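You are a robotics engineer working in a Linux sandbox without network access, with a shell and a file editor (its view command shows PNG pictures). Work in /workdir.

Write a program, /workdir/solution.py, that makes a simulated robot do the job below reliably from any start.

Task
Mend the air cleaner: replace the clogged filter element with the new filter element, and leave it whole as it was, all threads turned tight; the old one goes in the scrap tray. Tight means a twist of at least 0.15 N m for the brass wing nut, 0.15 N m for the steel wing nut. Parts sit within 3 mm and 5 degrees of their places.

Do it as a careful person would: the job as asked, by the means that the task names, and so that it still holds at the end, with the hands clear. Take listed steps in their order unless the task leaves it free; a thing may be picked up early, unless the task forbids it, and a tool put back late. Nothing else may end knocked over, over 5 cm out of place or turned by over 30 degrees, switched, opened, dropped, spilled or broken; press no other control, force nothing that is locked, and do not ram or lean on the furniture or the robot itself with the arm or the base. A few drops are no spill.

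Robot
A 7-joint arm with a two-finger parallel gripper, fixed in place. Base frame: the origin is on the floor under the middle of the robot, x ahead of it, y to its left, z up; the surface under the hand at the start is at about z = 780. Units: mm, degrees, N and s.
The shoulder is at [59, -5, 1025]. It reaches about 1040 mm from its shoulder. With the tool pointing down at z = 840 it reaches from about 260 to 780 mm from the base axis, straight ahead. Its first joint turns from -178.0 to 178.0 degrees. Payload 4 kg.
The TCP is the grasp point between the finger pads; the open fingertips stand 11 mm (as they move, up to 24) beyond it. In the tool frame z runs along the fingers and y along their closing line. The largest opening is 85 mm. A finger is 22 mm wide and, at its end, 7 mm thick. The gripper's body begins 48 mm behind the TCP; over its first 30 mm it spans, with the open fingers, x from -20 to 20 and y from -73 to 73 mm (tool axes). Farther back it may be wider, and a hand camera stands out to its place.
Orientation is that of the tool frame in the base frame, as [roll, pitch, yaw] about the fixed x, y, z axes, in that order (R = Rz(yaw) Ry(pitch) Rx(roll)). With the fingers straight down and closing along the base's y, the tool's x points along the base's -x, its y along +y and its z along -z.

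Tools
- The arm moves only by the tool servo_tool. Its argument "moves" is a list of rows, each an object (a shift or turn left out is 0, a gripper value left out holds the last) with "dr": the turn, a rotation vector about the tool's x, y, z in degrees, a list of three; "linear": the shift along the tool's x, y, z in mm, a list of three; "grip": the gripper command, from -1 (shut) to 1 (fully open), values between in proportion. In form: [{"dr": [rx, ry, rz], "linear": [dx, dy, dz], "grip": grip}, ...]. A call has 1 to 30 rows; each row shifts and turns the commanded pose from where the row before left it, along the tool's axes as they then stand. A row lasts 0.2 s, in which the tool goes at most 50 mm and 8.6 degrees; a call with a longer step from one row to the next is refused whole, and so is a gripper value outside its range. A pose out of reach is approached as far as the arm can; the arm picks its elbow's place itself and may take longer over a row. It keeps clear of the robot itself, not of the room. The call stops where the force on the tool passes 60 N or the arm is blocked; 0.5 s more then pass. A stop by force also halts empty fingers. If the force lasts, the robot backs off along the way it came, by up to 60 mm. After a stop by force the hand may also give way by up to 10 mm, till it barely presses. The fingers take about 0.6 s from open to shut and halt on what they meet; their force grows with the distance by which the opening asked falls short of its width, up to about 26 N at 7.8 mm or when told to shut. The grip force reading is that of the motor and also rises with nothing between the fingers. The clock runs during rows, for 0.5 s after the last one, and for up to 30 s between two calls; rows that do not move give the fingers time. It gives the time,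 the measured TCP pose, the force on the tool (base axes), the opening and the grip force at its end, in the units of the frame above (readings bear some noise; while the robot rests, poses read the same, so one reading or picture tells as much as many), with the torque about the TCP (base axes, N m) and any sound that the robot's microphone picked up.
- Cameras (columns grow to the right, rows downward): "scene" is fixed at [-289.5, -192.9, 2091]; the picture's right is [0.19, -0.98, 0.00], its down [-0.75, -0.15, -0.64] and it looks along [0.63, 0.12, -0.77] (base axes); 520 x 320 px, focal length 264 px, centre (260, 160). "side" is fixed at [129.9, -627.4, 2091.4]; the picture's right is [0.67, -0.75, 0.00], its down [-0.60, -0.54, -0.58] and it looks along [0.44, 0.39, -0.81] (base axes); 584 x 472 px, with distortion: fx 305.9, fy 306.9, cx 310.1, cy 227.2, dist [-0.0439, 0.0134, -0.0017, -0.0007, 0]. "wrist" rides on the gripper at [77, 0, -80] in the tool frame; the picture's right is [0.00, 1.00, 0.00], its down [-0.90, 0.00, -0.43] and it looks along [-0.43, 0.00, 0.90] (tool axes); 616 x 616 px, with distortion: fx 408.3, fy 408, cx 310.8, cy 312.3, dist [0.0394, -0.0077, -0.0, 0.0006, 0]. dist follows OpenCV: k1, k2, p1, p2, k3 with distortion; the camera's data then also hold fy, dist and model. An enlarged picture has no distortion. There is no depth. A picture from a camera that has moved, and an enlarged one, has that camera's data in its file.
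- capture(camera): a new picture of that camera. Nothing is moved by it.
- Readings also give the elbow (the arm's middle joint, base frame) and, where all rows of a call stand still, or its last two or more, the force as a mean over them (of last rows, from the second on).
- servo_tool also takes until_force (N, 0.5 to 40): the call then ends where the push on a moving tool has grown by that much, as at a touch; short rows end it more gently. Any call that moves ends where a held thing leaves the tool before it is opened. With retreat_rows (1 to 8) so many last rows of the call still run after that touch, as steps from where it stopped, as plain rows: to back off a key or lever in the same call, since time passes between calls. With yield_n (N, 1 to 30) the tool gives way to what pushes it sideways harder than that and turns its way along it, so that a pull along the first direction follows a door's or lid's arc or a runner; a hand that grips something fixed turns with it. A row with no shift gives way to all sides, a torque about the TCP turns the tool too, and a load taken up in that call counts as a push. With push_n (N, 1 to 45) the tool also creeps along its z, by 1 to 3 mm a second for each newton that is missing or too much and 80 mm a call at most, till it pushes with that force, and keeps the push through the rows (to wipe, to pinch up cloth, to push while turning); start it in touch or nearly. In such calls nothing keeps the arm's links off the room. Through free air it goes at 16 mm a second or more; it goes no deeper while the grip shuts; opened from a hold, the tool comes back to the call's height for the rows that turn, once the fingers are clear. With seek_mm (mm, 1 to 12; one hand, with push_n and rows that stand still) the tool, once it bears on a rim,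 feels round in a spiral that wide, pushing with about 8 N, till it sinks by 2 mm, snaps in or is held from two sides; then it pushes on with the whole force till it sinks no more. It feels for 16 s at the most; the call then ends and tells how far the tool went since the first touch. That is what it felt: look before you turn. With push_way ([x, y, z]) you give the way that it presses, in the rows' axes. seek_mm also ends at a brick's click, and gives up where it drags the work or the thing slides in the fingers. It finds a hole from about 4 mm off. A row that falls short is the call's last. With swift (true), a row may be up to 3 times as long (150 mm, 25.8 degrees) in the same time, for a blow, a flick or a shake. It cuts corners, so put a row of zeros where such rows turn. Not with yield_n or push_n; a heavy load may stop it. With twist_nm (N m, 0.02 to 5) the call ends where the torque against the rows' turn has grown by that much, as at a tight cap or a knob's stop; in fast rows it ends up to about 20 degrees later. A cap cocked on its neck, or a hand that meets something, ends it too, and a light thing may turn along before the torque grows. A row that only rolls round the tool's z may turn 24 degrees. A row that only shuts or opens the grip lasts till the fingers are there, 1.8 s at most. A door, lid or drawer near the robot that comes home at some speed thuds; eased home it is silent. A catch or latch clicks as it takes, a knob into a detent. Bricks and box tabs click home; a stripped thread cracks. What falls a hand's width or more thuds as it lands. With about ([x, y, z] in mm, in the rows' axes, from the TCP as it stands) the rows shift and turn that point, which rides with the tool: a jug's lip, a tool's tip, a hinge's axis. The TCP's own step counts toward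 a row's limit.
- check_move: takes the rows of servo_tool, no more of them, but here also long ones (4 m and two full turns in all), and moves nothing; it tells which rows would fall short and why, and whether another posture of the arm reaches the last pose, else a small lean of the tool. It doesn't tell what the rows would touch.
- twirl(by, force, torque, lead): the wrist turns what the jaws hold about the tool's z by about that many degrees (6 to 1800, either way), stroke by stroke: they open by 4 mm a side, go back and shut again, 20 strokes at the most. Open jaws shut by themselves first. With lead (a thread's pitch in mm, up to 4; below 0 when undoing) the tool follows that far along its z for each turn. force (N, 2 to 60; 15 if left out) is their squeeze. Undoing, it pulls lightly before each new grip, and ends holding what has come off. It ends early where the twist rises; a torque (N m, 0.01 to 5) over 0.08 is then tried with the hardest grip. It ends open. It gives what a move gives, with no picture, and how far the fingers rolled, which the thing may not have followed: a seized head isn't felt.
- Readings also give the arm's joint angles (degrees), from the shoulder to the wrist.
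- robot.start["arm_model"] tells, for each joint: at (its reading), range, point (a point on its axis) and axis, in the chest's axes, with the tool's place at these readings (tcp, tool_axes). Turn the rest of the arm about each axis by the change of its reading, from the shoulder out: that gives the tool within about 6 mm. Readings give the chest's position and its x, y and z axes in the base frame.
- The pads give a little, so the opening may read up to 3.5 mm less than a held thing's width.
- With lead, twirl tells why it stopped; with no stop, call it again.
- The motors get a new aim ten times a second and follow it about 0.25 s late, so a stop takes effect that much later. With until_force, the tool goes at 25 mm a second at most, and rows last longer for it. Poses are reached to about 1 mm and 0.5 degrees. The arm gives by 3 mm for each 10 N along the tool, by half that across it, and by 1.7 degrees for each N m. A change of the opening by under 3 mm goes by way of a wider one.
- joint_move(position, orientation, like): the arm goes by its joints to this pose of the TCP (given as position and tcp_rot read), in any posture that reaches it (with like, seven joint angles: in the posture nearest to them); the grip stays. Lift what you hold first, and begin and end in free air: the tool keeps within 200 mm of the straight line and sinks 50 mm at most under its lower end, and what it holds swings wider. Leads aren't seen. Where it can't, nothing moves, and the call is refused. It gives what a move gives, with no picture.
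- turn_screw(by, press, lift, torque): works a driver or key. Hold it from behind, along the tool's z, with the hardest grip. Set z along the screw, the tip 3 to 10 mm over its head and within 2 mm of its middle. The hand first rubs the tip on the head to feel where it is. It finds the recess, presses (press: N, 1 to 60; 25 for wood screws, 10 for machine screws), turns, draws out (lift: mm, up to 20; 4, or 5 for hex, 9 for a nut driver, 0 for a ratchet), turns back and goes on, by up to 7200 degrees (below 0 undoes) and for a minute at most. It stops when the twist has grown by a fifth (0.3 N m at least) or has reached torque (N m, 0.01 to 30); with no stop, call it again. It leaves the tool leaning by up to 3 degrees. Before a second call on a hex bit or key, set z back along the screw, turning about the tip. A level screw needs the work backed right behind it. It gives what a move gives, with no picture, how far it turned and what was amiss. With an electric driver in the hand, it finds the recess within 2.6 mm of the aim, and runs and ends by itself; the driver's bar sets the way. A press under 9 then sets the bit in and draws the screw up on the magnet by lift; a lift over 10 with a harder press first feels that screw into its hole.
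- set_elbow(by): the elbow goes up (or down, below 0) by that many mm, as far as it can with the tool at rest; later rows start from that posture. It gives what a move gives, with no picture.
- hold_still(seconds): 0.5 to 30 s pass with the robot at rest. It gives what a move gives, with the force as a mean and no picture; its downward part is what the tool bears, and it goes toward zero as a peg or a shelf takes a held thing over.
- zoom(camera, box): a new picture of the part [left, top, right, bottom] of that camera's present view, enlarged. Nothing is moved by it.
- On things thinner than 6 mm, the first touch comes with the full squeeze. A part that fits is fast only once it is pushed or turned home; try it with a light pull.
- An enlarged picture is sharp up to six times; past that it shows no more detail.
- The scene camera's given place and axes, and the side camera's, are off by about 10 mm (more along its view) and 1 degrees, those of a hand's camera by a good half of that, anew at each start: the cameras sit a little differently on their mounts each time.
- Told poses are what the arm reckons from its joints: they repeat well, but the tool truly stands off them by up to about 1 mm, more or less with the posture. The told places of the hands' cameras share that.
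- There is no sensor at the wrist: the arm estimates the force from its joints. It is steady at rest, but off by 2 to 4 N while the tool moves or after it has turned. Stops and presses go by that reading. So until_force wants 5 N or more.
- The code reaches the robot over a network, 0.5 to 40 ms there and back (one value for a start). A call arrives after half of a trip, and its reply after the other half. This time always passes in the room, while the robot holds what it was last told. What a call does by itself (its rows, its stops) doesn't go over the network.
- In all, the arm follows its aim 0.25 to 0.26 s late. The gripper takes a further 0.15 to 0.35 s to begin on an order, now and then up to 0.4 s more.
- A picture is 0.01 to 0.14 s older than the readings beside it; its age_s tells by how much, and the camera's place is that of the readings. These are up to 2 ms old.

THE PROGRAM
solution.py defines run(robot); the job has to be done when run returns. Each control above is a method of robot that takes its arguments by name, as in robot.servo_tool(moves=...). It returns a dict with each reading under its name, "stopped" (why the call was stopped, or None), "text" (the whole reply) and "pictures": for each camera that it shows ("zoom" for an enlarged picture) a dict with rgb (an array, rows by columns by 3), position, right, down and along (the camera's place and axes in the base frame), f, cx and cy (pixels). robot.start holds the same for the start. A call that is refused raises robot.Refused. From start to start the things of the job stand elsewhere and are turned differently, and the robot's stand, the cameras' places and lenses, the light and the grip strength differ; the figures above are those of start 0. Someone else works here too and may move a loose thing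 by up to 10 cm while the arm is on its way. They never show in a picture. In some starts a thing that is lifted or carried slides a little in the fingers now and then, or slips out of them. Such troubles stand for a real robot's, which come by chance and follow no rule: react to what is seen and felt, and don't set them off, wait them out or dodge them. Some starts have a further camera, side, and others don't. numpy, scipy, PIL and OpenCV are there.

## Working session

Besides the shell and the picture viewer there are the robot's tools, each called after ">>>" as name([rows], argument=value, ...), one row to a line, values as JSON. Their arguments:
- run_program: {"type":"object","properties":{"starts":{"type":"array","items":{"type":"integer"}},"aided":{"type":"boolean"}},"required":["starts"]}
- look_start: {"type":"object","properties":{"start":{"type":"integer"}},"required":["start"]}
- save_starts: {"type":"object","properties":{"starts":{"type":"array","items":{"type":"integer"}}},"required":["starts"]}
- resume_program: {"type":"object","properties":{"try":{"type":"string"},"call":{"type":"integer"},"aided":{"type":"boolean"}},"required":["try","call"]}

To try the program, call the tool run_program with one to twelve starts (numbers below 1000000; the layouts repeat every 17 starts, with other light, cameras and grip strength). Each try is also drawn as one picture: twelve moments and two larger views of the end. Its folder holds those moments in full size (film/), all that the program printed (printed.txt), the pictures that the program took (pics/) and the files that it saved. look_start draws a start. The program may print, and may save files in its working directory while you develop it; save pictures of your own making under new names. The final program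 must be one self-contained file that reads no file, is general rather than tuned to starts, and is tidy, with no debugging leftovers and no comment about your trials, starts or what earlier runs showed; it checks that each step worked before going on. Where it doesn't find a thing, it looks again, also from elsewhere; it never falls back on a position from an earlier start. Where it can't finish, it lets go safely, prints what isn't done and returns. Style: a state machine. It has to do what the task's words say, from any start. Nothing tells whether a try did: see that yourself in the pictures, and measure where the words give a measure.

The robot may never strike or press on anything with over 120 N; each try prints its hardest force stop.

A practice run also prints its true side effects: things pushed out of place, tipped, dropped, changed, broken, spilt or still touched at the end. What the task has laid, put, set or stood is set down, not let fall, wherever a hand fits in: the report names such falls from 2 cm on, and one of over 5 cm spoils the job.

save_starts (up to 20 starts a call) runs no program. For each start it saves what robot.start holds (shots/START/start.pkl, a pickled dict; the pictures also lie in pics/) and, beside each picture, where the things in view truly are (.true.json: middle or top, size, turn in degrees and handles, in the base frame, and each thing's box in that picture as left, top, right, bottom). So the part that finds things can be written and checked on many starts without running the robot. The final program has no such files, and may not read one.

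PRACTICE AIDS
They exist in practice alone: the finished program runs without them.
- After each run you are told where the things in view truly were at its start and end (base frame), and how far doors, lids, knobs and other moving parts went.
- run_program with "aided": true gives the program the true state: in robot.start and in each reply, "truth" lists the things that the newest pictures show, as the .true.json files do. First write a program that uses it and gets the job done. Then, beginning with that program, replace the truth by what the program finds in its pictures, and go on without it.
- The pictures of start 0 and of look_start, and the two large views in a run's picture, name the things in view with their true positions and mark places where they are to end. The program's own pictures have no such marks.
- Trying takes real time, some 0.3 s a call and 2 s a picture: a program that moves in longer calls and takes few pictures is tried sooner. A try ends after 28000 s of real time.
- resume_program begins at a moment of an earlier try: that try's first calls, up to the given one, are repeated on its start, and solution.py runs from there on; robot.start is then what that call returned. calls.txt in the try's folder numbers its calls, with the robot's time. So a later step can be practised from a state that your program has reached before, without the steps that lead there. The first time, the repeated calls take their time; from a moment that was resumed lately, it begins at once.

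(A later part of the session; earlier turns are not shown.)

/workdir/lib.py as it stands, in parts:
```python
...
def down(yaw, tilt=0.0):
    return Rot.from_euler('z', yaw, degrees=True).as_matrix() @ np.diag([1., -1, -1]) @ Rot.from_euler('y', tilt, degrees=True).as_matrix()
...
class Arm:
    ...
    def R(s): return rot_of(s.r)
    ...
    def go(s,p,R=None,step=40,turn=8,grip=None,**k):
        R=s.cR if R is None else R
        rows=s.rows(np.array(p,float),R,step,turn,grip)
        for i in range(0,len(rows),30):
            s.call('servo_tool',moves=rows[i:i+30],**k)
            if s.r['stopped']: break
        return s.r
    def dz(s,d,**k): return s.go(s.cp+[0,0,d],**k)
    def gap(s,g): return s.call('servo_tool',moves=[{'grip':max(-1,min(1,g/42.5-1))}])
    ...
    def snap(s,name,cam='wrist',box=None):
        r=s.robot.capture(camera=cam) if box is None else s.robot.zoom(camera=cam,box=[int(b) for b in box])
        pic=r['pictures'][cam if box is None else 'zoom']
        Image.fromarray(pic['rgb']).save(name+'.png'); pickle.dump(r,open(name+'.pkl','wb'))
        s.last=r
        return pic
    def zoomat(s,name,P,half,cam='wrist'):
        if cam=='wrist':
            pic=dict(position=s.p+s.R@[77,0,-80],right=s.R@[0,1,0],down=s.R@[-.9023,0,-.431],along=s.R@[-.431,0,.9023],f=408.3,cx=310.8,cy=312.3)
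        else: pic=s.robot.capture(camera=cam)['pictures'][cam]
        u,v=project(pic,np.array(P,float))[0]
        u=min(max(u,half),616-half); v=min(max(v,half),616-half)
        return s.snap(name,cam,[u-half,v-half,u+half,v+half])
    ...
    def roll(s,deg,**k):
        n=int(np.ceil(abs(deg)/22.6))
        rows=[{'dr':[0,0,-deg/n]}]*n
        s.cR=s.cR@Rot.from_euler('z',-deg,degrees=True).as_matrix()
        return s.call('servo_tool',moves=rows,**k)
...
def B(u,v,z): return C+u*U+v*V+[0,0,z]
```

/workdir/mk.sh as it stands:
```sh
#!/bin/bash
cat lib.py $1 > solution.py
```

>>> resume_program(try="runs/009_start0", call=283, aided=true)

```text
start 0: the program ran to its end; ended at 552 s after 87 calls; force stops 0; side effects: air nut inner is still touched; picture: runs/010_start0/film.png
truly, at the start (base frame, mm): new filter element middle [504.0, -196.0, 807.0], turned -98.0 degrees; red cover middle [354.0, -353.0, 885.0], turned -135.0 degrees; steel wing nut middle [354.0, -353.0, 942.0], turned -135.0 degrees; air scrap top [212.0, -481.0, 784.0], turned -135.0 degrees; pot of mint middle [585.0, 14.0, 871.0], turned -129.0 degrees; air cleaner housing middle [354.0, -353.0, 861.0], turned -135.0 degrees
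truly, at the end (base frame, mm): new filter element middle [353.0, -353.0, 865.0], turned -45.0 degrees; foam sleeve middle [353.0, -353.0, 864.0], turned -137.0 degrees; white retaining plate middle [353.0, -354.0, 897.0], turned -67.0 degrees; red cover middle [357.0, -174.0, 827.0], turned -135.0 degrees; brass wing nut middle [353.0, -353.0, 918.0], turned 152.0 degrees; steel wing nut middle [188.0, -342.0, 790.0], turned 120.0 degrees; clogged filter element middle [211.0, -481.0, 811.0], turned -135.0 degrees; air scrap top [212.0, -481.0, 784.0], turned -135.0 degrees; air cleaner housing middle [353.0, -353.0, 861.0], turned -135.0 degrees; scrap tray middle [212.0, -481.0, 795.0], turned -135.0 degrees; clay plant pot middle [615.0, -474.0, 850.0], turned -135.0 degrees; clay plant pot middle [453.0, -636.0, 850.0], turned -135.0 degrees; pot of mint middle [729.0, -131.0, 870.0], turned -159.0 degrees; pot of mint middle [585.0, 14.0, 871.0], turned -129.0 degrees
.36] | gap: 17.1 | force: 25.5 | q: [-5.5, 52.2, 86.4, 96.4, -52.8, 83.0, -126.2]
servo_tool {} 1 p: [353.6, -353.5, 926.2] | r: [180.0, 0.3, 135.3] | F: [-8.2, 8.5, -3.2] | mean force: [-8.47, 8.93, -3.63] | M: [-0.98, -0.72, -0.37] | gap: 48.4 | force: 0.0 | q: [-5.5, 52.1, 86.4, 96.4, -52.7, 83.0, -126.3]
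servo_tool {} 8 p: [351.1, -355.6, 924.1] | r: [-180.0, -0.1, -44.7] | F: [-0.3, 0.9, -1.3] | M: [-0.3, 0.13, 0.06] | gap: 48.4 | force: 0.1 | q: [-82.3, 36.9, -51.1, 93.5, 31.1, 64.8, -21.5]
servo_tool {} 1 p: [354.0, -353.5, 926.3] | r: [-179.8, -0.4, -44.9] | F: [1.9, 3.9, 2.9] | mean force: [0.76, 2.67, 1.4] | M: [-0.54, -0.08, 0.02] | gap: 17.1 | force: 26.0 | q: [-82.1, 36.6, -51.1, 93.5, 30.8, 64.6, -21.8]
servo_tool {} 1 p: [354.0, -353.5, 926.3] | r: [-179.8, -0.4, -44.9] | F: [1.2, 4.7, 4.7] | M: [-0.55, -0.11, -0.02] | gap: 17.1 | force: 25.7 | q: [-82.1, 36.6, -51.1, 93.5, 30.8, 64.6, -21.7]
servo_tool {'twist_nm': 0.5} 8 p: [353.6, -353.5, 926.3] | r: [179.8, 0.4, 135.6] | F: [-6.0, 10.0, 2.2] | M: [-0.27, -0.69, -0.44] | gap: 17.1 | force: 25.7 | q: [-5.7, 52.0, 86.2, 96.4, -52.8, 83.0, -125.9]
   T {'name': 'brass wing nut', 'centre': [353.0, -353.0, 918.0], 'size': [34.0, 18.0, 20.0], 'yaw': 152.0, 'tilt': 0, 'foot_top_z': [907.0, 928.0]}
servo_tool {} 1 p: [353.7, -353.5, 926.3] | r: [179.8, 0.3, 135.6] | F: [-6.3, 7.3, -5.6] | M: [-0.09, -0.91, -0.39] | gap: 17.1 | force: 25.7 | q: [-5.7, 52.0, 86.2, 96.4, -52.7, 83.1, -126.0]
servo_tool {} 1 p: [353.7, -353.5, 926.3] | r: [179.8, 0.3, 135.6] | F: [-5.7, 8.5, 1.4] | M: [-0.07, -0.72, -0.37] | gap: 17.1 | force: 25.3 | q: [-5.7, 52.0, 86.1, 96.3, -52.7, 83.1, -126.0]
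servo_tool {} 1 p: [353.7, -353.4, 926.3] | r: [179.8, 0.3, 135.6] | F: [-8.1, 6.8, -4.4] | mean force: [-7.98, 6.66, -3.56] | M: [-0.3, -0.64, -0.42] | gap: 48.4 | force: 0.0 | q: [-5.7, 52.0, 86.1, 96.4, -52.7, 83.0, -126.0]
servo_tool {} 8 p: [351.3, -355.3, 924.5] | r: [179.7, -0.3, -44.6] | F: [0.5, -1.5, 1.9] | M: [0.4, 0.06, 0.06] | gap: 48.4 | force: 0.0 | q: [-82.2, 36.8, -51.3, 93.6, 31.5, 64.8, -21.9]
servo_tool {} 1 p: [353.6, -353.8, 926.3] | r: [180.0, -0.4, -44.4] | F: [0.2, -0.5, 3.1] | mean force: [0.23, -0.43, 2.66] | M: [0.57, -0.28, 0.02] | gap: 17.1 | force: 26.0 | q: [-82.2, 36.7, -51.5, 93.5, 31.2, 64.8, -21.6]
servo_tool {} 1 p: [353.6, -353.8, 926.3] | r: [-179.9, -0.4, -44.4] | F: [0.3, -0.2, 4.8] | M: [0.64, -0.2, 0.06] | gap: 17.1 | force: 26.3 | q: [-82.2, 36.7, -51.5, 93.5, 31.1, 64.8, -21.6]
```

```bash
cd /workdir; R=runs/010_start0; sed 's/servo_tool//; s/| q:.*\]//; s/mean force[^|]*|//' $R/printed.txt | cut -c1-190 | grep -E -B4 "   T" | head -75;  tail -1 $R/calls.txt
```

```text
 {} 1 p: [353.6, -353.9, 1011.7] | r: [-179.8, 0.1, 134.8] | F: [1.2, -0.5, 1.3] | M: [0.0, 0.03, 0.08] | gap: 45.6 | force: 25.8 
 {} 23 p: [353.6, -354.2, 896.2] | r: [-179.8, 0.1, 134.8] | F: [1.5, -1.1, -0.6] | M: [0.15, -0.13, -0.05] | gap: 45.1 | force: 24.3 
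 {} 1 p: [353.3, -354.6, 896.8] | r: [-179.8, 0.1, 134.8] | F: [1.3, 0.0, 0.8] |  M: [-0.13, 0.14, -0.01] | gap: 85.1 | force: 0.0 
 {} 4 p: [352.8, -354.4, 1030.1] | r: [-179.7, 0.2, 134.8] | F: [1.6, -1.3, -0.1] | M: [0.1, 0.04, -0.14] | gap: 85.1 | force: 0.0 
   T {'name': 'new filter element', 'centre': [353.0, -354.0, 865.0], 'size': [46.0, 46.0, 55.0], 'yaw': -94.0, 'tilt': 0, 'foot_top_z': [838.0, 893.0]}
--
 {} 1 p: [353.2, -354.1, 1011.3] | r: [-179.8, 0.1, 134.8] | F: [0.8, -0.5, 0.7] | M: [0.02, -0.04, -0.02] | gap: 58.5 | force: 25.6 
 {} 24 p: [352.1, -354.6, 897.5] | r: [-179.9, 0.1, 134.8] | F: [0.6, 0.1, 7.9] | M: [0.16, -0.13, -0.03] | gap: 58.5 | force: 25.7 
 {} 1 p: [352.1, -354.5, 897.5] | r: [-179.9, 0.1, 134.8] | F: [2.2, -2.4, -0.5] |  M: [0.32, 0.07, -0.13] | gap: 85.1 | force: 0.1 
 {} 4 p: [352.3, -354.5, 1029.0] | r: [-179.9, 0.1, 134.8] | F: [3.0, 0.3, 0.6] | M: [-0.07, 0.29, -0.1] | gap: 85.1 | force: 0.1 
   T {'name': 'foam sleeve', 'centre': [351.0, -354.0, 864.0], 'size': [58.0, 58.0, 52.0], 'yaw': -135.0, 'tilt': 0, 'foot_top_z': [838.0, 890.0]}
--
 {} 2 p: [352.6, -354.7, 968.2] | r: [180.0, 0.1, 134.8] | F: [2.2, -1.1, -0.6] | M: [0.18, 0.08, -0.08] | gap: 56.8 | force: 25.6 
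 {} 12 p: [352.9, -354.5, 916.4] | r: [179.7, 0.3, 134.9] | F: [3.4, 2.6, 15.2] | M: [0.23, 0.07, -0.13] | gap: 56.8 | force: 26.0 
 {} 1 p: [352.8, -354.2, 916.3] | r: [179.7, 0.3, 134.9] | F: [1.4, -0.5, 2.0] |  M: [0.23, 0.03, 0.04] | gap: 85.1 | force: 0.1 
 {} 3 p: [352.2, -354.3, 1028.3] | r: [-179.8, 0.2, 134.9] | F: [1.9, -0.3, -0.2] | M: [-0.04, 0.12, -0.16] | gap: 85.1 | force: 0.2 
   T {'name': 'white retaining plate', 'centre': [353.0, -353.0, 897.0], 'size': [57.0, 57.0, 9.0], 'yaw': -135.0, 'tilt': 0, 'foot_top_z': [893.0, 902.0]}
--
 {} 6 p: [352.1, -354.2, 1027.8] | r: [179.9, 0.1, 119.3] | F: [-1.3, -1.0, -0.3] | M: [0.05, -0.31, -0.07] | gap: 17.9 | force: 25.8 
 {} 11 p: [351.1, -354.8, 1028.3] | r: [-179.6, 0.1, -159.9] | F: [5.1, -3.8, 0.9] | M: [0.31, 0.39, 0.02] | gap: 17.9 | force: 25.3 
 {} 15 p: [351.5, -354.3, 1029.0] | r: [-180.0, -0.2, -44.8] | F: [11.3, -9.2, 3.5] | M: [0.97, 0.91, 0.39] | gap: 17.6 | force: 25.3 
 {} 2 p: [351.2, -355.0, 973.5] | r: [180.0, -0.2, -45.0] | F: [10.5, -8.7, 4.0] | M: [0.83, 0.8, 0.44] | gap: 17.6 | force: 26.2 
   T {'name': 'brass wing nut', 'centre': [351.0, -355.0, 959.0], 'size': [34.0, 18.0, 20.0], 'yaw': -36.0, 'tilt': 0, 'foot_top_z': [949.0, 969.0]}
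 {} 10 p: [352.1, -354.5, 943.4] | r: [-179.9, -0.2, -44.9] | F: [13.3, -7.9, 3.8] | M: [0.74, 1.03, 0.47] | gap: 17.6 | force: 25.9 
 {} 7 p: [352.1, -354.6, 937.0] | r: [-179.8, -0.5, -45.1] | F: [8.9, -5.5, 15.9] | M: [0.82, 0.86, 0.43] | gap: 17.6 | force: 26.2 
   T {'name': 'brass wing nut', 'centre': [352.0, -355.0, 924.0], 'size': [34.0, 18.0, 20.0], 'yaw': -34.0, 'tilt': 1, 'foot_top_z': [914.0, 934.0]}
 {'twist_nm': 0.5} 8 p: [353.3, -353.6, 930.5] | r: [179.8, 0.4, 135.4] | F: [-4.6, 11.3, -1.4] | M: [-0.69, -0.92, -0.45] | gap: 17.1 | force: 25.7 
   T {'name': 'brass wing nut', 'centre': [353.0, -353.0, 920.0], 'size': [34.0, 18.0, 20.0], 'yaw': 152.0, 'tilt': 0, 'foot_top_z': [910.0, 930.0]}
--
 {} 8 p: [351.3, -354.9, 928.4] | r: [179.9, 0.0, -44.7] | F: [0.4, -1.6, -0.8] | M: [0.24, -0.15, 0.05] | gap: 48.4 | force: 0.1 
 {} 1 p: [353.3, -353.2, 928.4] | r: [-179.9, 0.0, -44.6] | F: [3.2, 3.1, -1.8] |  M: [-0.05, -0.16, 0.13] | gap: 17.1 | force: 25.7 
 {} 1 p: [353.3, -353.2, 928.4] | r: [-179.9, 0.0, -44.6] | F: [0.9, 4.9, -0.1] | M: [-0.13, -0.38, 0.13] | gap: 17.1 | force: 25.6 
 {'twist_nm': 0.5} 8 p: [354.3, -354.6, 927.9] | r: [179.9, 0.7, 135.6] | F: [-2.9, 6.6, 0.5] | M: [-0.48, -0.76, -0.6] | gap: 17.1 | force: 25.9 
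   T {'name': 'brass wing nut', 'centre': [353.0, -353.0, 919.0], 'size': [34.0, 18.0, 20.0], 'yaw': -28.0, 'tilt': 0, 'foot_top_z': [909.0, 929.0]}
--
 {} 8 p: [351.2, -355.4, 926.0] | r: [179.8, -0.2, -44.6] | F: [1.7, 0.1, 2.0] | M: [-0.05, 0.29, -0.08] | gap: 48.4 | force: 0.1 
 {} 1 p: [353.5, -353.4, 926.5] | r: [-179.9, -0.1, -44.6] | F: [2.1, 0.3, 2.5] |  M: [0.32, -0.1, -0.05] | gap: 17.1 | force: 25.7 
 {} 1 p: [353.5, -353.4, 926.5] | r: [-179.9, -0.1, -44.6] | F: [2.0, 0.2, 3.8] | M: [0.32, -0.15, -0.06] | gap: 17.1 | force: 25.9 
 {'twist_nm': 0.5} 8 p: [353.8, -353.9, 926.4] | r: [179.9, 0.4, 135.5] | F: [-5.7, 11.5, -1.5] | M: [-0.92, -0.8, -0.45] | gap: 17.1 | force: 25.6 
   T {'name': 'brass wing nut', 'centre': [353.0, -353.0, 919.0], 'size': [34.0, 18.0, 20.0], 'yaw': 152.0, 'tilt': 0, 'foot_top_z': [909.0, 929.0]}
--
 {} 8 p: [351.6, -355.1, 924.3] | r: [180.0, -0.3, -44.7] | F: [1.8, 1.1, 0.6] | M: [-0.16, 0.35, -0.05] | gap: 48.4 | force: 0.0 
 {} 1 p: [354.0, -353.8, 926.2] | r: [179.8, -0.3, -44.6] | F: [4.2, 1.2, 3.0] |  M: [0.17, 0.27, -0.11] | gap: 17.1 | force: 25.6 
 {} 1 p: [354.0, -353.8, 926.2] | r: [179.8, -0.3, -44.6] | F: [3.3, 3.2, 6.4] | M: [0.12, 0.29, -0.1] | gap: 17.1 | force: 25.5 
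 {'twist_nm': 0.5} 8 p: [353.5, -353.6, 926.2] | r: [180.0, 0.4, 135.4] | F: [-6.7, 11.6, 2.6] | M: [-0.97, -0.89, -0.39] | gap: 17.1 | force: 25.4 
   T {'name': 'brass wing nut', 'centre': [353.0, -353.0, 918.0], 'size': [34.0, 18.0, 20.0], 'yaw': -28.0, 'tilt': 0, 'foot_top_z': [908.0, 928.0]}
--
 {} 8 p: [351.1, -355.6, 924.1] | r: [-180.0, -0.1, -44.7] | F: [-0.3, 0.9, -1.3] | M: [-0.3, 0.13, 0.06] | gap: 48.4 | force: 0.1 
 {} 1 p: [354.0, -353.5, 926.3] | r: [-179.8, -0.4, -44.9] | F: [1.9, 3.9, 2.9] |  M: [-0.54, -0.08, 0.02] | gap: 17.1 | force: 26.0 
 {} 1 p: [354.0, -353.5, 926.3] | r: [-179.8, -0.4, -44.9] | F: [1.2, 4.7, 4.7] | M: [-0.55, -0.11, -0.02] | gap: 17.1 | force: 25.7 
 {'twist_nm': 0.5} 8 p: [353.6, -353.5, 926.3] | r: [179.8, 0.4, 135.6] | F: [-6.0, 10.0, 2.2] | M: [-0.27, -0.69, -0.44] | gap: 17.1 | force: 25.7 
   T {'name': 'brass wing nut', 'centre': [353.0, -353.0, 918.0], 'size': [34.0, 18.0, 20.0], 'yaw': 152.0, 'tilt': 0, 'foot_top_z': [907.0, 928.0]}
370 551.7 s servo_tool
```

```bash
cd /workdir; cat > e1.py <<'E'
def st(a,tag):
    r=a.robot.hold_still(seconds=0.6); a.r=r
    s=a.robot.zoom(camera='wrist',box=[200,300,420,520])
    t=[t for t in s['truth'] if 'brass' in t['name']]
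    print('S',tag,r['position'],r['tcp_rot'][2],'Mz',r['moment'][2],'gap',r['finger_gap'],r['finger_force'],'nut',t and (t[0]['yaw'],t[0]['foot_top_z']), [l for l in r['text'].split('\n') if 'mean' in l])
    return t[0]
def run(robot):
    a=Arm(robot)
    a.go(B(0,0,927.5))
    for i in range(12):
        t=st(a,'before')
        if t['foot_top_z'][0]<=904: break
        a.roll(-180)
        st(a,'after')
        a.gap(48); a.roll(180); a.gap(0)
    for j in range(3):
        for i in range(12):
            a.roll(-15); t=st(a,'step')
            if a.r['finger_gap']>21: break
        else:
            a.gap(48); st(a,'open'); a.roll(180); a.gap(0); continue
        break
    a.snap('a')
    a.gap(48); st(a,'open')
E
./mk.sh e1.py
```

```text
(no output)
```

>>> resume_program(try="runs/010_start0", call=370, aided=true)

```text
start 0: the program ran to its end; ended at 718 s after 178 calls; force stops 0; side effects: none; picture: runs/011_start0/film.png
truly, at the start (base frame, mm): new filter element middle [504.0, -196.0, 807.0], turned -98.0 degrees; red cover middle [354.0, -353.0, 885.0], turned -135.0 degrees; steel wing nut middle [354.0, -353.0, 942.0], turned -135.0 degrees; air scrap top [212.0, -481.0, 784.0], turned -135.0 degrees; pot of mint middle [585.0, 14.0, 871.0], turned -129.0 degrees; air cleaner housing middle [354.0, -353.0, 861.0], turned -135.0 degrees
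truly, at the end (base frame, mm): new filter element middle [354.0, -353.0, 865.0], turned -11.0 degrees; foam sleeve middle [353.0, -354.0, 864.0], turned -137.0 degrees; white retaining plate middle [354.0, -353.0, 897.0], turned 91.0 degrees; red cover middle [357.0, -174.0, 827.0], turned -135.0 degrees; brass wing nut middle [353.0, -353.0, 912.0], turned -28.0 degrees; steel wing nut middle [188.0, -342.0, 790.0], turned 120.0 degrees; clogged filter element middle [211.0, -481.0, 811.0], turned -135.0 degrees; air scrap top [212.0, -481.0, 784.0], turned -135.0 degrees; air cleaner housing middle [353.0, -353.0, 861.0], turned -135.0 degrees; scrap tray middle [212.0, -481.0, 795.0], turned -135.0 degrees; clay plant pot middle [615.0, -474.0, 850.0], turned -135.0 degrees; clay plant pot middle [453.0, -636.0, 850.0], turned -135.0 degrees; pot of mint middle [729.0, -131.0, 870.0], turned -159.0 degrees; pot of mint middle [585.0, 14.0, 871.0], turned -129.0 degrees

S step [353.3, -353.8, 926.4] -164.9 Mz -0.32 gap 17.6 25.4 nut (32.0, [902.0, 922.0]) ['mean force: [-1.67, 5.93, 1.89]']
servo_tool {} 1 p: [353.3, -353.7, 926.4] | r: [-179.8, 0.3, -179.7] | F: [-2.3, 7.2, 1.2] | M: [-0.68, -0.09, -0.33] | gap: 17.6 | force: 25.9 | q: [-25.9, 29.6, 37.0, 95.7, -20.0, 61.0, -110.7]
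S step [353.3, -353.7, 926.4] -179.8 Mz -0.28 gap 17.6 25.7 nut (17.0, [902.0, 922.0]) ['mean force: [-3.3, 7.17, 1.92]']
servo_tool {} 1 p: [353.2, -353.6, 926.4] | r: [-179.9, 0.4, 165.3] | F: [-2.8, 8.6, 3.1] | M: [-0.5, -0.14, -0.49] | gap: 17.6 | force: 25.9 | q: [-19.2, 32.4, 48.5, 96.0, -26.9, 63.5, -119.2]
S step [353.2, -353.6, 926.4] 165.3 Mz -0.47 gap 17.6 25.5 nut (2.0, [902.0, 922.0]) ['mean force: [-3.36, 8.64, 2.23]']
servo_tool {} 1 p: [353.3, -353.5, 926.3] | r: [-180.0, 0.3, 150.3] | F: [-7.1, 10.1, 0.8] | M: [-0.79, -0.74, -0.5] | gap: 17.6 | force: 25.8 | q: [-13.3, 36.6, 60.2, 96.2, -34.3, 67.4, -127.4]
S step [353.3, -353.5, 926.3] 150.3 Mz -0.55 gap 17.6 26.2 nut (-13.0, [902.0, 922.0]) ['mean force: [-7.19, 10.21, 0.66]']
servo_tool {} 1 p: [353.4, -353.4, 926.3] | r: [179.8, 0.3, 135.4] | F: [-5.7, 9.9, 0.5] | M: [-0.78, -0.38, -0.49] | gap: 17.6 | force: 26.0 | q: [-8.9, 42.2, 71.3, 96.3, -42.0, 72.8, -135.4]
S step [353.4, -353.4, 926.3] 135.4 Mz -0.45 gap 17.6 25.7 nut (-28.0, [902.0, 922.0]) ['mean force: [-5.82, 10.21, 0.5]']
servo_tool {} 1 p: [353.4, -353.4, 926.4] | r: [179.8, 0.3, 135.3] | F: [-6.3, 7.8, -3.3] | mean force: [-6.76, 7.25, -3.18] | M: [-0.86, -0.32, -0.51] | gap: 47.6 | force: 0.0 | q: [-8.9, 42.1, 71.3, 96.3, -42.0, 72.8, -135.5]
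S open [353.4, -353.4, 926.3] 135.3 Mz -0.54 gap 47.6 0.0 nut (-28.0, [902.0, 922.0]) ['mean force: [-6.09, 7.75, -3.43]']
servo_tool {} 8 p: [352.1, -354.6, 924.7] | r: [179.9, -0.2, -44.7] | F: [0.4, -0.4, 1.2] | M: [0.03, 0.06, 0.06] | gap: 47.6 | force: 0.1 | q: [-88.6, 44.7, -67.4, 93.3, 43.3, 71.7, -32.0]
servo_tool {} 1 p: [353.7, -353.6, 926.5] | r: [-179.9, -0.2, -44.8] | F: [3.3, 1.1, 5.9] | mean force: [1.93, 0.59, 3.7] | M: [0.04, 0.42, 0.06] | gap: 17.6 | force: 25.4 | q: [-88.5, 44.6, -67.4, 93.0, 42.9, 71.9, -31.9]
servo_tool {} 1 p: [353.7, -353.6, 926.4] | r: [-179.9, -0.2, -44.8] | F: [1.5, 0.1, 0.0] | mean force: [2.02, -0.55, 0.83] | M: [-0.21, 0.33, 0.06] | gap: 47.6 | force: 0.0 | q: [-88.5, 44.6, -67.3, 93.1, 42.9, 71.8, -31.9]
S open [353.7, -353.6, 926.5] -44.8 Mz 0.08 gap 47.6 0.0 nut (-28.0, [902.0, 922.0]) ['mean force: [1.38, 0.08, 0.2]']
```

```bash
cd /workdir; R=runs/011_start0; grep -E "^S|sound|stopped" $R/printed.txt | cut -c1-150 | sed "s/\['mean.*//"; tail -1 $R/calls.txt
```

```text
S before [353.5, -353.4, 926.2] -44.7 Mz -0.05 gap 17.1 26.0 nut (152.0, [908.0, 928.0]) 
S after [353.4, -353.5, 926.1] 135.4 Mz -0.46 gap 17.1 25.6 nut (-28.0, [907.0, 927.0]) 
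S before [353.5, -353.2, 926.4] -44.7 Mz 0.03 gap 17.1 25.6 nut (-28.0, [907.0, 927.0]) 
S after [353.6, -353.5, 926.3] 135.6 Mz -0.32 gap 17.1 25.9 nut (152.0, [907.0, 927.0]) 
S before [353.8, -353.5, 926.4] -44.6 Mz -0.07 gap 17.1 25.5 nut (152.0, [907.0, 927.0]) 
S after [353.6, -353.5, 926.2] 135.5 Mz -0.45 gap 17.1 25.8 nut (-28.0, [906.0, 926.0]) 
S before [353.7, -353.8, 926.3] -44.8 Mz -0.07 gap 17.6 25.2 nut (-28.0, [906.0, 926.0]) 
S after [353.3, -353.6, 926.1] 135.0 Mz -0.46 gap 17.6 26.3 nut (152.0, [905.0, 925.0]) 
S before [353.8, -353.6, 926.5] -44.7 Mz 0.1 gap 17.1 25.3 nut (152.0, [905.0, 925.0]) 
S after [353.6, -353.7, 926.2] 135.6 Mz -0.35 gap 17.6 25.8 nut (-28.0, [905.0, 925.0]) 
S before [353.5, -353.4, 926.4] -44.7 Mz -0.08 gap 17.6 25.6 nut (-28.0, [905.0, 925.0]) 
S after [353.4, -353.6, 926.5] 135.4 Mz -0.48 gap 17.6 26.1 nut (152.0, [904.0, 924.0]) 
S before [353.5, -353.2, 926.6] -44.5 Mz 0.08 gap 17.6 26.5 nut (152.0, [904.0, 924.0]) 
S step [353.6, -353.2, 926.6] -59.7 Mz -0.07 gap 17.6 26.3 nut (137.0, [904.0, 924.0]) 
S step [353.6, -353.3, 926.6] -74.6 Mz -0.11 gap 17.6 25.6 nut (122.0, [904.0, 924.0]) 
S step [353.7, -353.4, 926.6] -89.8 Mz -0.09 gap 17.6 26.3 nut (107.0, [904.0, 924.0]) 
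S step [353.8, -353.4, 926.6] -104.6 Mz -0.18 gap 17.6 25.5 nut (92.0, [904.0, 924.0]) 
S step [353.8, -353.4, 926.6] -119.6 Mz -0.05 gap 17.6 25.5 nut (77.0, [904.0, 924.0]) 
S step [353.8, -353.4, 926.6] -134.6 Mz -0.32 gap 17.6 25.2 nut (62.0, [904.0, 924.0]) 
S step [353.7, -353.5, 926.6] -149.8 Mz -0.26 gap 17.6 25.8 nut (47.0, [904.0, 924.0]) 
S step [353.6, -353.5, 926.6] -164.9 Mz -0.23 gap 17.6 25.6 nut (32.0, [904.0, 924.0]) 
S step [353.7, -353.5, 926.6] -179.6 Mz -0.53 gap 17.6 25.8 nut (17.0, [904.0, 924.0]) 
S step [353.6, -353.5, 926.5] 165.5 Mz -0.23 gap 17.6 25.8 nut (2.0, [904.0, 924.0]) 
S step [353.6, -353.4, 926.5] 150.5 Mz -0.5 gap 17.6 26.0 nut (-13.0, [903.0, 923.0]) 
S step [353.6, -353.5, 926.5] 135.4 Mz -0.35 gap 17.6 25.9 nut (-28.0, [903.0, 923.0]) 
S open [353.6, -353.5, 926.6] 135.4 Mz -0.43 gap 47.6 0.2 nut (-28.0, [903.0, 923.0]) 
S step [353.7, -353.5, 926.4] -59.7 Mz 0.03 gap 17.6 25.8 nut (-43.0, [903.0, 923.0]) 
S step [353.8, -353.5, 926.4] -74.5 Mz -0.12 gap 17.6 25.6 nut (-58.0, [903.0, 923.0]) 
S step [353.8, -353.6, 926.5] -89.6 Mz -0.21 gap 17.6 26.1 nut (-73.0, [903.0, 923.0]) 
S step [353.8, -353.6, 926.5] -104.9 Mz -0.11 gap 17.6 25.8 nut (-88.0, [903.0, 923.0]) 
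S step [353.8, -353.7, 926.5] -119.8 Mz -0.17 gap 17.6 25.7 nut (-103.0, [903.0, 923.0]) 
S step [353.7, -353.7, 926.5] -134.8 Mz -0.26 gap 17.6 25.9 nut (-118.0, [903.0, 923.0]) 
S step [353.6, -353.7, 926.5] -149.7 Mz -0.21 gap 17.6 26.0 nut (-133.0, [903.0, 923.0]) 
S step [353.6, -353.7, 926.5] -165.0 Mz -0.18 gap 17.6 25.6 nut (-148.0, [903.0, 923.0]) 
S step [353.5, -353.6, 926.5] -179.9 Mz -0.45 gap 17.6 25.7 nut (-163.0, [903.0, 923.0]) 
S step [353.5, -353.6, 926.5] 165.1 Mz -0.45 gap 17.6 26.1 nut (-178.0, [903.0, 923.0]) 
S step [353.5, -353.5, 926.4] 150.4 Mz -0.51 gap 17.6 25.7 nut (167.0, [903.0, 923.0]) 
S step [353.6, -353.5, 926.5] 135.1 Mz -0.55 gap 17.6 26.0 nut (152.0, [903.0, 923.0]) 
S open [353.6, -353.4, 926.5] 135.0 Mz -0.51 gap 47.6 0.1 nut (152.0, [903.0, 923.0]) 
S step [353.8, -353.6, 926.6] -59.7 Mz 0.05 gap 17.6 25.9 nut (137.0, [903.0, 923.0]) 
S step [353.8, -353.7, 926.6] -74.8 Mz -0.11 gap 17.6 25.6 nut (122.0, [903.0, 923.0]) 
S step [353.8, -353.7, 926.6] -89.8 Mz -0.04 gap 17.6 25.4 nut (107.0, [903.0, 923.0]) 
S step [353.7, -353.8, 926.6] -104.8 Mz 0.01 gap 17.6 25.5 nut (92.0, [903.0, 923.0]) 
S step [353.6, -353.8, 926.6] -119.8 Mz -0.33 gap 17.6 26.0 nut (77.0, [903.0, 923.0]) 
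S step [353.5, -353.8, 926.6] -134.8 Mz -0.22 gap 17.6 25.4 nut (62.0, [902.0, 922.0]) 
S step [353.5, -353.7, 926.6] -149.9 Mz -0.19 gap 17.6 25.8 nut (47.0, [902.0, 922.0]) 
S step [353.3, -353.8, 926.4] -164.9 Mz -0.32 gap 17.6 25.4 nut (32.0, [902.0, 922.0]) 
S step [353.3, -353.7, 926.4] -179.8 Mz -0.28 gap 17.6 25.7 nut (17.0, [902.0, 922.0]) 
S step [353.2, -353.6, 926.4] 165.3 Mz -0.47 gap 17.6 25.5 nut (2.0, [902.0, 922.0]) 
S step [353.3, -353.5, 926.3] 150.3 Mz -0.55 gap 17.6 26.2 nut (-13.0, [902.0, 922.0]) 
S step [353.4, -353.4, 926.3] 135.4 Mz -0.45 gap 17.6 25.7 nut (-28.0, [902.0, 922.0]) 
S open [353.4, -353.4, 926.3] 135.3 Mz -0.54 gap 47.6 0.0 nut (-28.0, [902.0, 922.0]) 
S open [353.7, -353.6, 926.5] -44.8 Mz 0.08 gap 47.6 0.0 nut (-28.0, [902.0, 922.0]) 
548 717.5 s zoom
```

```bash
cd /workdir; cat > e1.py <<'E'
def st(a,tag):
    M=[]
    for i in range(5):
        r=a.robot.hold_still(seconds=0.5); M.append(r['moment'][2])
    a.r=r
    s=a.robot.zoom(camera='wrist',box=[200,300,420,520])
    t=[t for t in s['truth'] if 'brass' in t['name']]
    h=[t['yaw'] for t in s['truth'] if 'housing' in t['name']]
    print('S',tag,r['position'],r['tcp_rot'][2],'Mz',M,'gap',r['finger_gap'],r['finger_force'],'nut',t and (t[0]['yaw'],t[0]['foot_top_z'][0]),h)
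    return t[0]
def run(robot):
    a=Arm(robot)
    a.go(B(0,0,926.5))
    a.gap(0)
    for j in range(2):
        for i in range(12):
            a.roll(-15); t=st(a,'step')
            if a.r['finger_gap']>22: break
        else:
            a.gap(48); st(a,'open'); a.roll(180); a.gap(0); continue
        break
    a.snap('a')
    a.gap(48); st(a,'open')
E
./mk.sh e1.py
```

```text
(no output)
```

>>> resume_program(try="runs/011_start0", call=547, aided=true)

```text
start 0: the program ran to its end; ended at 794 s after 87 calls; force stops 0; side effects: none; picture: runs/012_start0/film.png
truly, at the start (base frame, mm): new filter element middle [504.0, -196.0, 807.0], turned -98.0 degrees; red cover middle [354.0, -353.0, 885.0], turned -135.0 degrees; steel wing nut middle [354.0, -353.0, 942.0], turned -135.0 degrees; air scrap top [212.0, -481.0, 784.0], turned -135.0 degrees; pot of mint middle [585.0, 14.0, 871.0], turned -129.0 degrees; air cleaner housing middle [354.0, -353.0, 861.0], turned -135.0 degrees
truly, at the end (base frame, mm): foam sleeve middle [353.0, -354.0, 864.0], turned -137.0 degrees; white retaining plate middle [354.0, -353.0, 897.0], turned 78.0 degrees; red cover middle [357.0, -174.0, 827.0], turned -135.0 degrees; brass wing nut middle [353.0, -353.0, 912.0], turned -165.0 degrees; steel wing nut middle [188.0, -342.0, 790.0], turned 120.0 degrees; clogged filter element middle [211.0, -481.0, 811.0], turned -135.0 degrees; air scrap top [212.0, -481.0, 784.0], turned -135.0 degrees; air cleaner housing middle [353.0, -353.0, 861.0], turned -135.0 degrees; scrap tray middle [212.0, -481.0, 795.0], turned -135.0 degrees; clay plant pot middle [615.0, -474.0, 850.0], turned -135.0 degrees; clay plant pot middle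 [453.0, -636.0, 850.0], turned -135.0 degrees; pot of mint middle [729.0, -131.0, 870.0], turned -159.0 degrees; pot of mint middle [585.0, 14.0, 871.0], turned -129.0 degrees

servo_tool {} 1 p: [353.2, -354.3, 926.4] | r: [-179.8, -0.1, -119.9] | F: [-1.7, 3.7, 2.7] | M: [-0.29, -0.28, -0.06] | gap: 17.6 | force: 25.7 | q: [-57.4, 27.5, -10.2, 94.2, 5.6, 58.5, -74.4]
S step [353.3, -354.3, 926.4] -120.0 Mz [-0.07, -0.06, -0.05, -0.03, -0.04] gap 17.6 25.4 nut (-103.0, 902.0) [-135.0]
servo_tool {} 1 p: [352.7, -354.7, 926.3] | r: [-179.8, -0.1, -134.8] | F: [-1.3, 4.8, 4.8] | M: [-0.5, 0.0, -0.04] | gap: 17.9 | force: 25.9 | q: [-49.0, 26.9, 2.3, 94.5, -1.1, 58.4, -83.1]
S step [352.6, -354.7, 926.3] -134.8 Mz [-0.05, -0.06, -0.08, -0.12, -0.11] gap 17.9 25.8 nut (-111.0, 902.0) [-135.0]
servo_tool {} 1 p: [352.5, -354.6, 926.3] | r: [-179.9, 0.1, -149.3] | F: [-2.1, 5.6, 3.6] | M: [-0.66, 0.17, 0.06] | gap: 18.5 | force: 26.2 | q: [-41.7, 27.1, 13.2, 94.8, -7.0, 58.8, -92.2]
S step [352.5, -354.5, 926.3] -149.6 Mz [0.0, 0.04, 0.07, 0.11, 0.12] gap 17.9 25.4 nut (-120.0, 902.0) [-135.0]
servo_tool {} 1 p: [353.3, -354.1, 926.5] | r: [180.0, 0.1, -163.7] | F: [-4.3, 4.0, 1.3] | M: [-0.45, -0.35, 0.22] | gap: 18.5 | force: 25.7 | q: [-33.8, 28.1, 24.9, 95.0, -13.4, 59.9, -100.8]
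S step [353.4, -354.0, 926.4] -164.0 Mz [0.1, 0.23, 0.14, 0.13, 0.24] gap 18.5 26.2 nut (-131.0, 902.0) [-135.0]
servo_tool {} 1 p: [353.5, -353.9, 926.5] | r: [180.0, 0.3, -178.6] | F: [-3.8, 5.1, 4.1] | M: [-0.19, -0.44, 0.43] | gap: 19.3 | force: 25.9 | q: [-26.3, 29.7, 36.7, 95.5, -20.1, 61.3, -109.5]
S step [353.5, -353.9, 926.5] -178.7 Mz [0.53, 0.37, 0.45, 0.49, 0.45] gap 18.8 25.3 nut (-145.0, 902.0) [-135.0]
servo_tool {} 1 p: [353.4, -353.9, 926.4] | r: [180.0, 0.2, 167.1] | F: [-5.5, 6.2, 3.5] | M: [-0.5, -0.75, 0.68] | gap: 20.4 | force: 25.9 | q: [-19.3, 32.6, 48.5, 95.8, -26.9, 63.8, -117.5]
S step [353.6, -353.8, 926.4] 166.2 Mz [0.48, 0.39, 0.31, 0.28, 0.3] gap 18.8 25.5 nut (-160.0, 902.0) [-135.0]
servo_tool {} 1 p: [349.6, -353.8, 926.3] | r: [-180.0, 0.1, 151.7] | F: [-10.7, 10.5, 5.3] | M: [-0.79, -0.3, 0.14] | gap: 22.1 | force: 25.4 | q: [-13.5, 36.6, 60.2, 96.4, -34.1, 67.4, -125.7]
S step [349.6, -353.8, 926.3] 151.1 Mz [0.27, 0.32, 0.18, 0.23, 0.2] gap 22.1 26.4 nut (-165.0, 902.0) [-135.0]
servo_tool {} 1 p: [349.2, -353.8, 926.3] | r: [179.5, 0.0, 151.5] | F: [-6.5, 6.6, -4.5] | mean force: [-6.77, 6.36, -3.99] | M: [-0.58, -0.43, -0.52] | gap: 48.4 | force: 0.1 | q: [-14.0, 36.6, 60.0, 96.2, -34.3, 67.8, -125.6]
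S open [349.3, -353.8, 926.4] 151.6 Mz [-0.5, -0.49, -0.52, -0.5, -0.53] gap 48.4 0.1 nut (-165.0, 902.0) [-135.0]
```

```bash
cd /workdir; R=runs/012_start0; grep -E "^S|sound|stopped" $R/printed.txt | cut -c1-250 ; tail -1 $R/calls.txt
```

```text
S step [354.1, -354.2, 926.5] -59.8 Mz [0.08, 0.04, 0.05, 0.0, -0.03] gap 17.6 25.8 nut (-44.0, 902.0) [-135.0]
S step [354.0, -354.4, 926.5] -74.6 Mz [0.02, 0.05, 0.03, 0.07, 0.12] gap 17.6 25.9 nut (-58.0, 902.0) [-135.0]
S step [353.8, -354.4, 926.5] -89.6 Mz [-0.04, -0.07, -0.06, -0.06, -0.07] gap 17.6 25.9 nut (-73.0, 902.0) [-135.0]
S step [353.4, -354.3, 926.4] -104.7 Mz [0.06, 0.0, 0.04, 0.01, 0.01] gap 17.6 25.6 nut (-88.0, 902.0) [-135.0]
S step [353.3, -354.3, 926.4] -120.0 Mz [-0.07, -0.06, -0.05, -0.03, -0.04] gap 17.6 25.4 nut (-103.0, 902.0) [-135.0]
S step [352.6, -354.7, 926.3] -134.8 Mz [-0.05, -0.06, -0.08, -0.12, -0.11] gap 17.9 25.8 nut (-111.0, 902.0) [-135.0]
S step [352.5, -354.5, 926.3] -149.6 Mz [0.0, 0.04, 0.07, 0.11, 0.12] gap 17.9 25.4 nut (-120.0, 902.0) [-135.0]
S step [353.4, -354.0, 926.4] -164.0 Mz [0.1, 0.23, 0.14, 0.13, 0.24] gap 18.5 26.2 nut (-131.0, 902.0) [-135.0]
S step [353.5, -353.9, 926.5] -178.7 Mz [0.53, 0.37, 0.45, 0.49, 0.45] gap 18.8 25.3 nut (-145.0, 902.0) [-135.0]
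S step [353.6, -353.8, 926.4] 166.2 Mz [0.48, 0.39, 0.31, 0.28, 0.3] gap 18.8 25.5 nut (-160.0, 902.0) [-135.0]
S step [349.6, -353.8, 926.3] 151.1 Mz [0.27, 0.32, 0.18, 0.23, 0.2] gap 22.1 26.4 nut (-165.0, 902.0) [-135.0]
S open [349.3, -353.8, 926.4] 151.6 Mz [-0.5, -0.49, -0.52, -0.5, -0.53] gap 48.4 0.1 nut (-165.0, 902.0) [-135.0]
634 794.2 s zoom
```

```bash
cd /workdir; cat > e1.py <<'E'
def run(robot):
    global C
    a=Arm(robot)
    t=[t for t in robot.start['truth'] if 'cover' in t['name']][0]
    C=np.array([*t['centre'][:2],0])
    a.go([*a.cp[:2],max(1120,a.cp[2])])
    a.go(B(0,-60,1130),down(135))
    a.snap('survey')
    n=0
    for yaw,u,v,z in [(135,0,0,1060),(135,0,0,985),(135,45,-30,1000),(135,-45,30,1000),(225,0,0,985),(225,0,0,1060),(315,0,0,1060),(315,0,0,985),(315,40,0,1000),(225,0,0,985),(135,0,0,985)]:
        a.go(B(u,v,z),down(yaw))
        d=np.linalg.norm(a.p+a.R@[77,0,-80]-B(0,0,942))
        a.zoomat('cal%02d'%n,B(0,0,942),max(52,408*30/d)); n+=1
    a.gap(26)
    a.go(B(0,0,985),down(225))
    a.go(B(0,0,962))
    for i in range(6): a.dz(-2)
    a.go(B(0,0,1000))
E
./mk.sh e1.py
```

```text
(no output)
```

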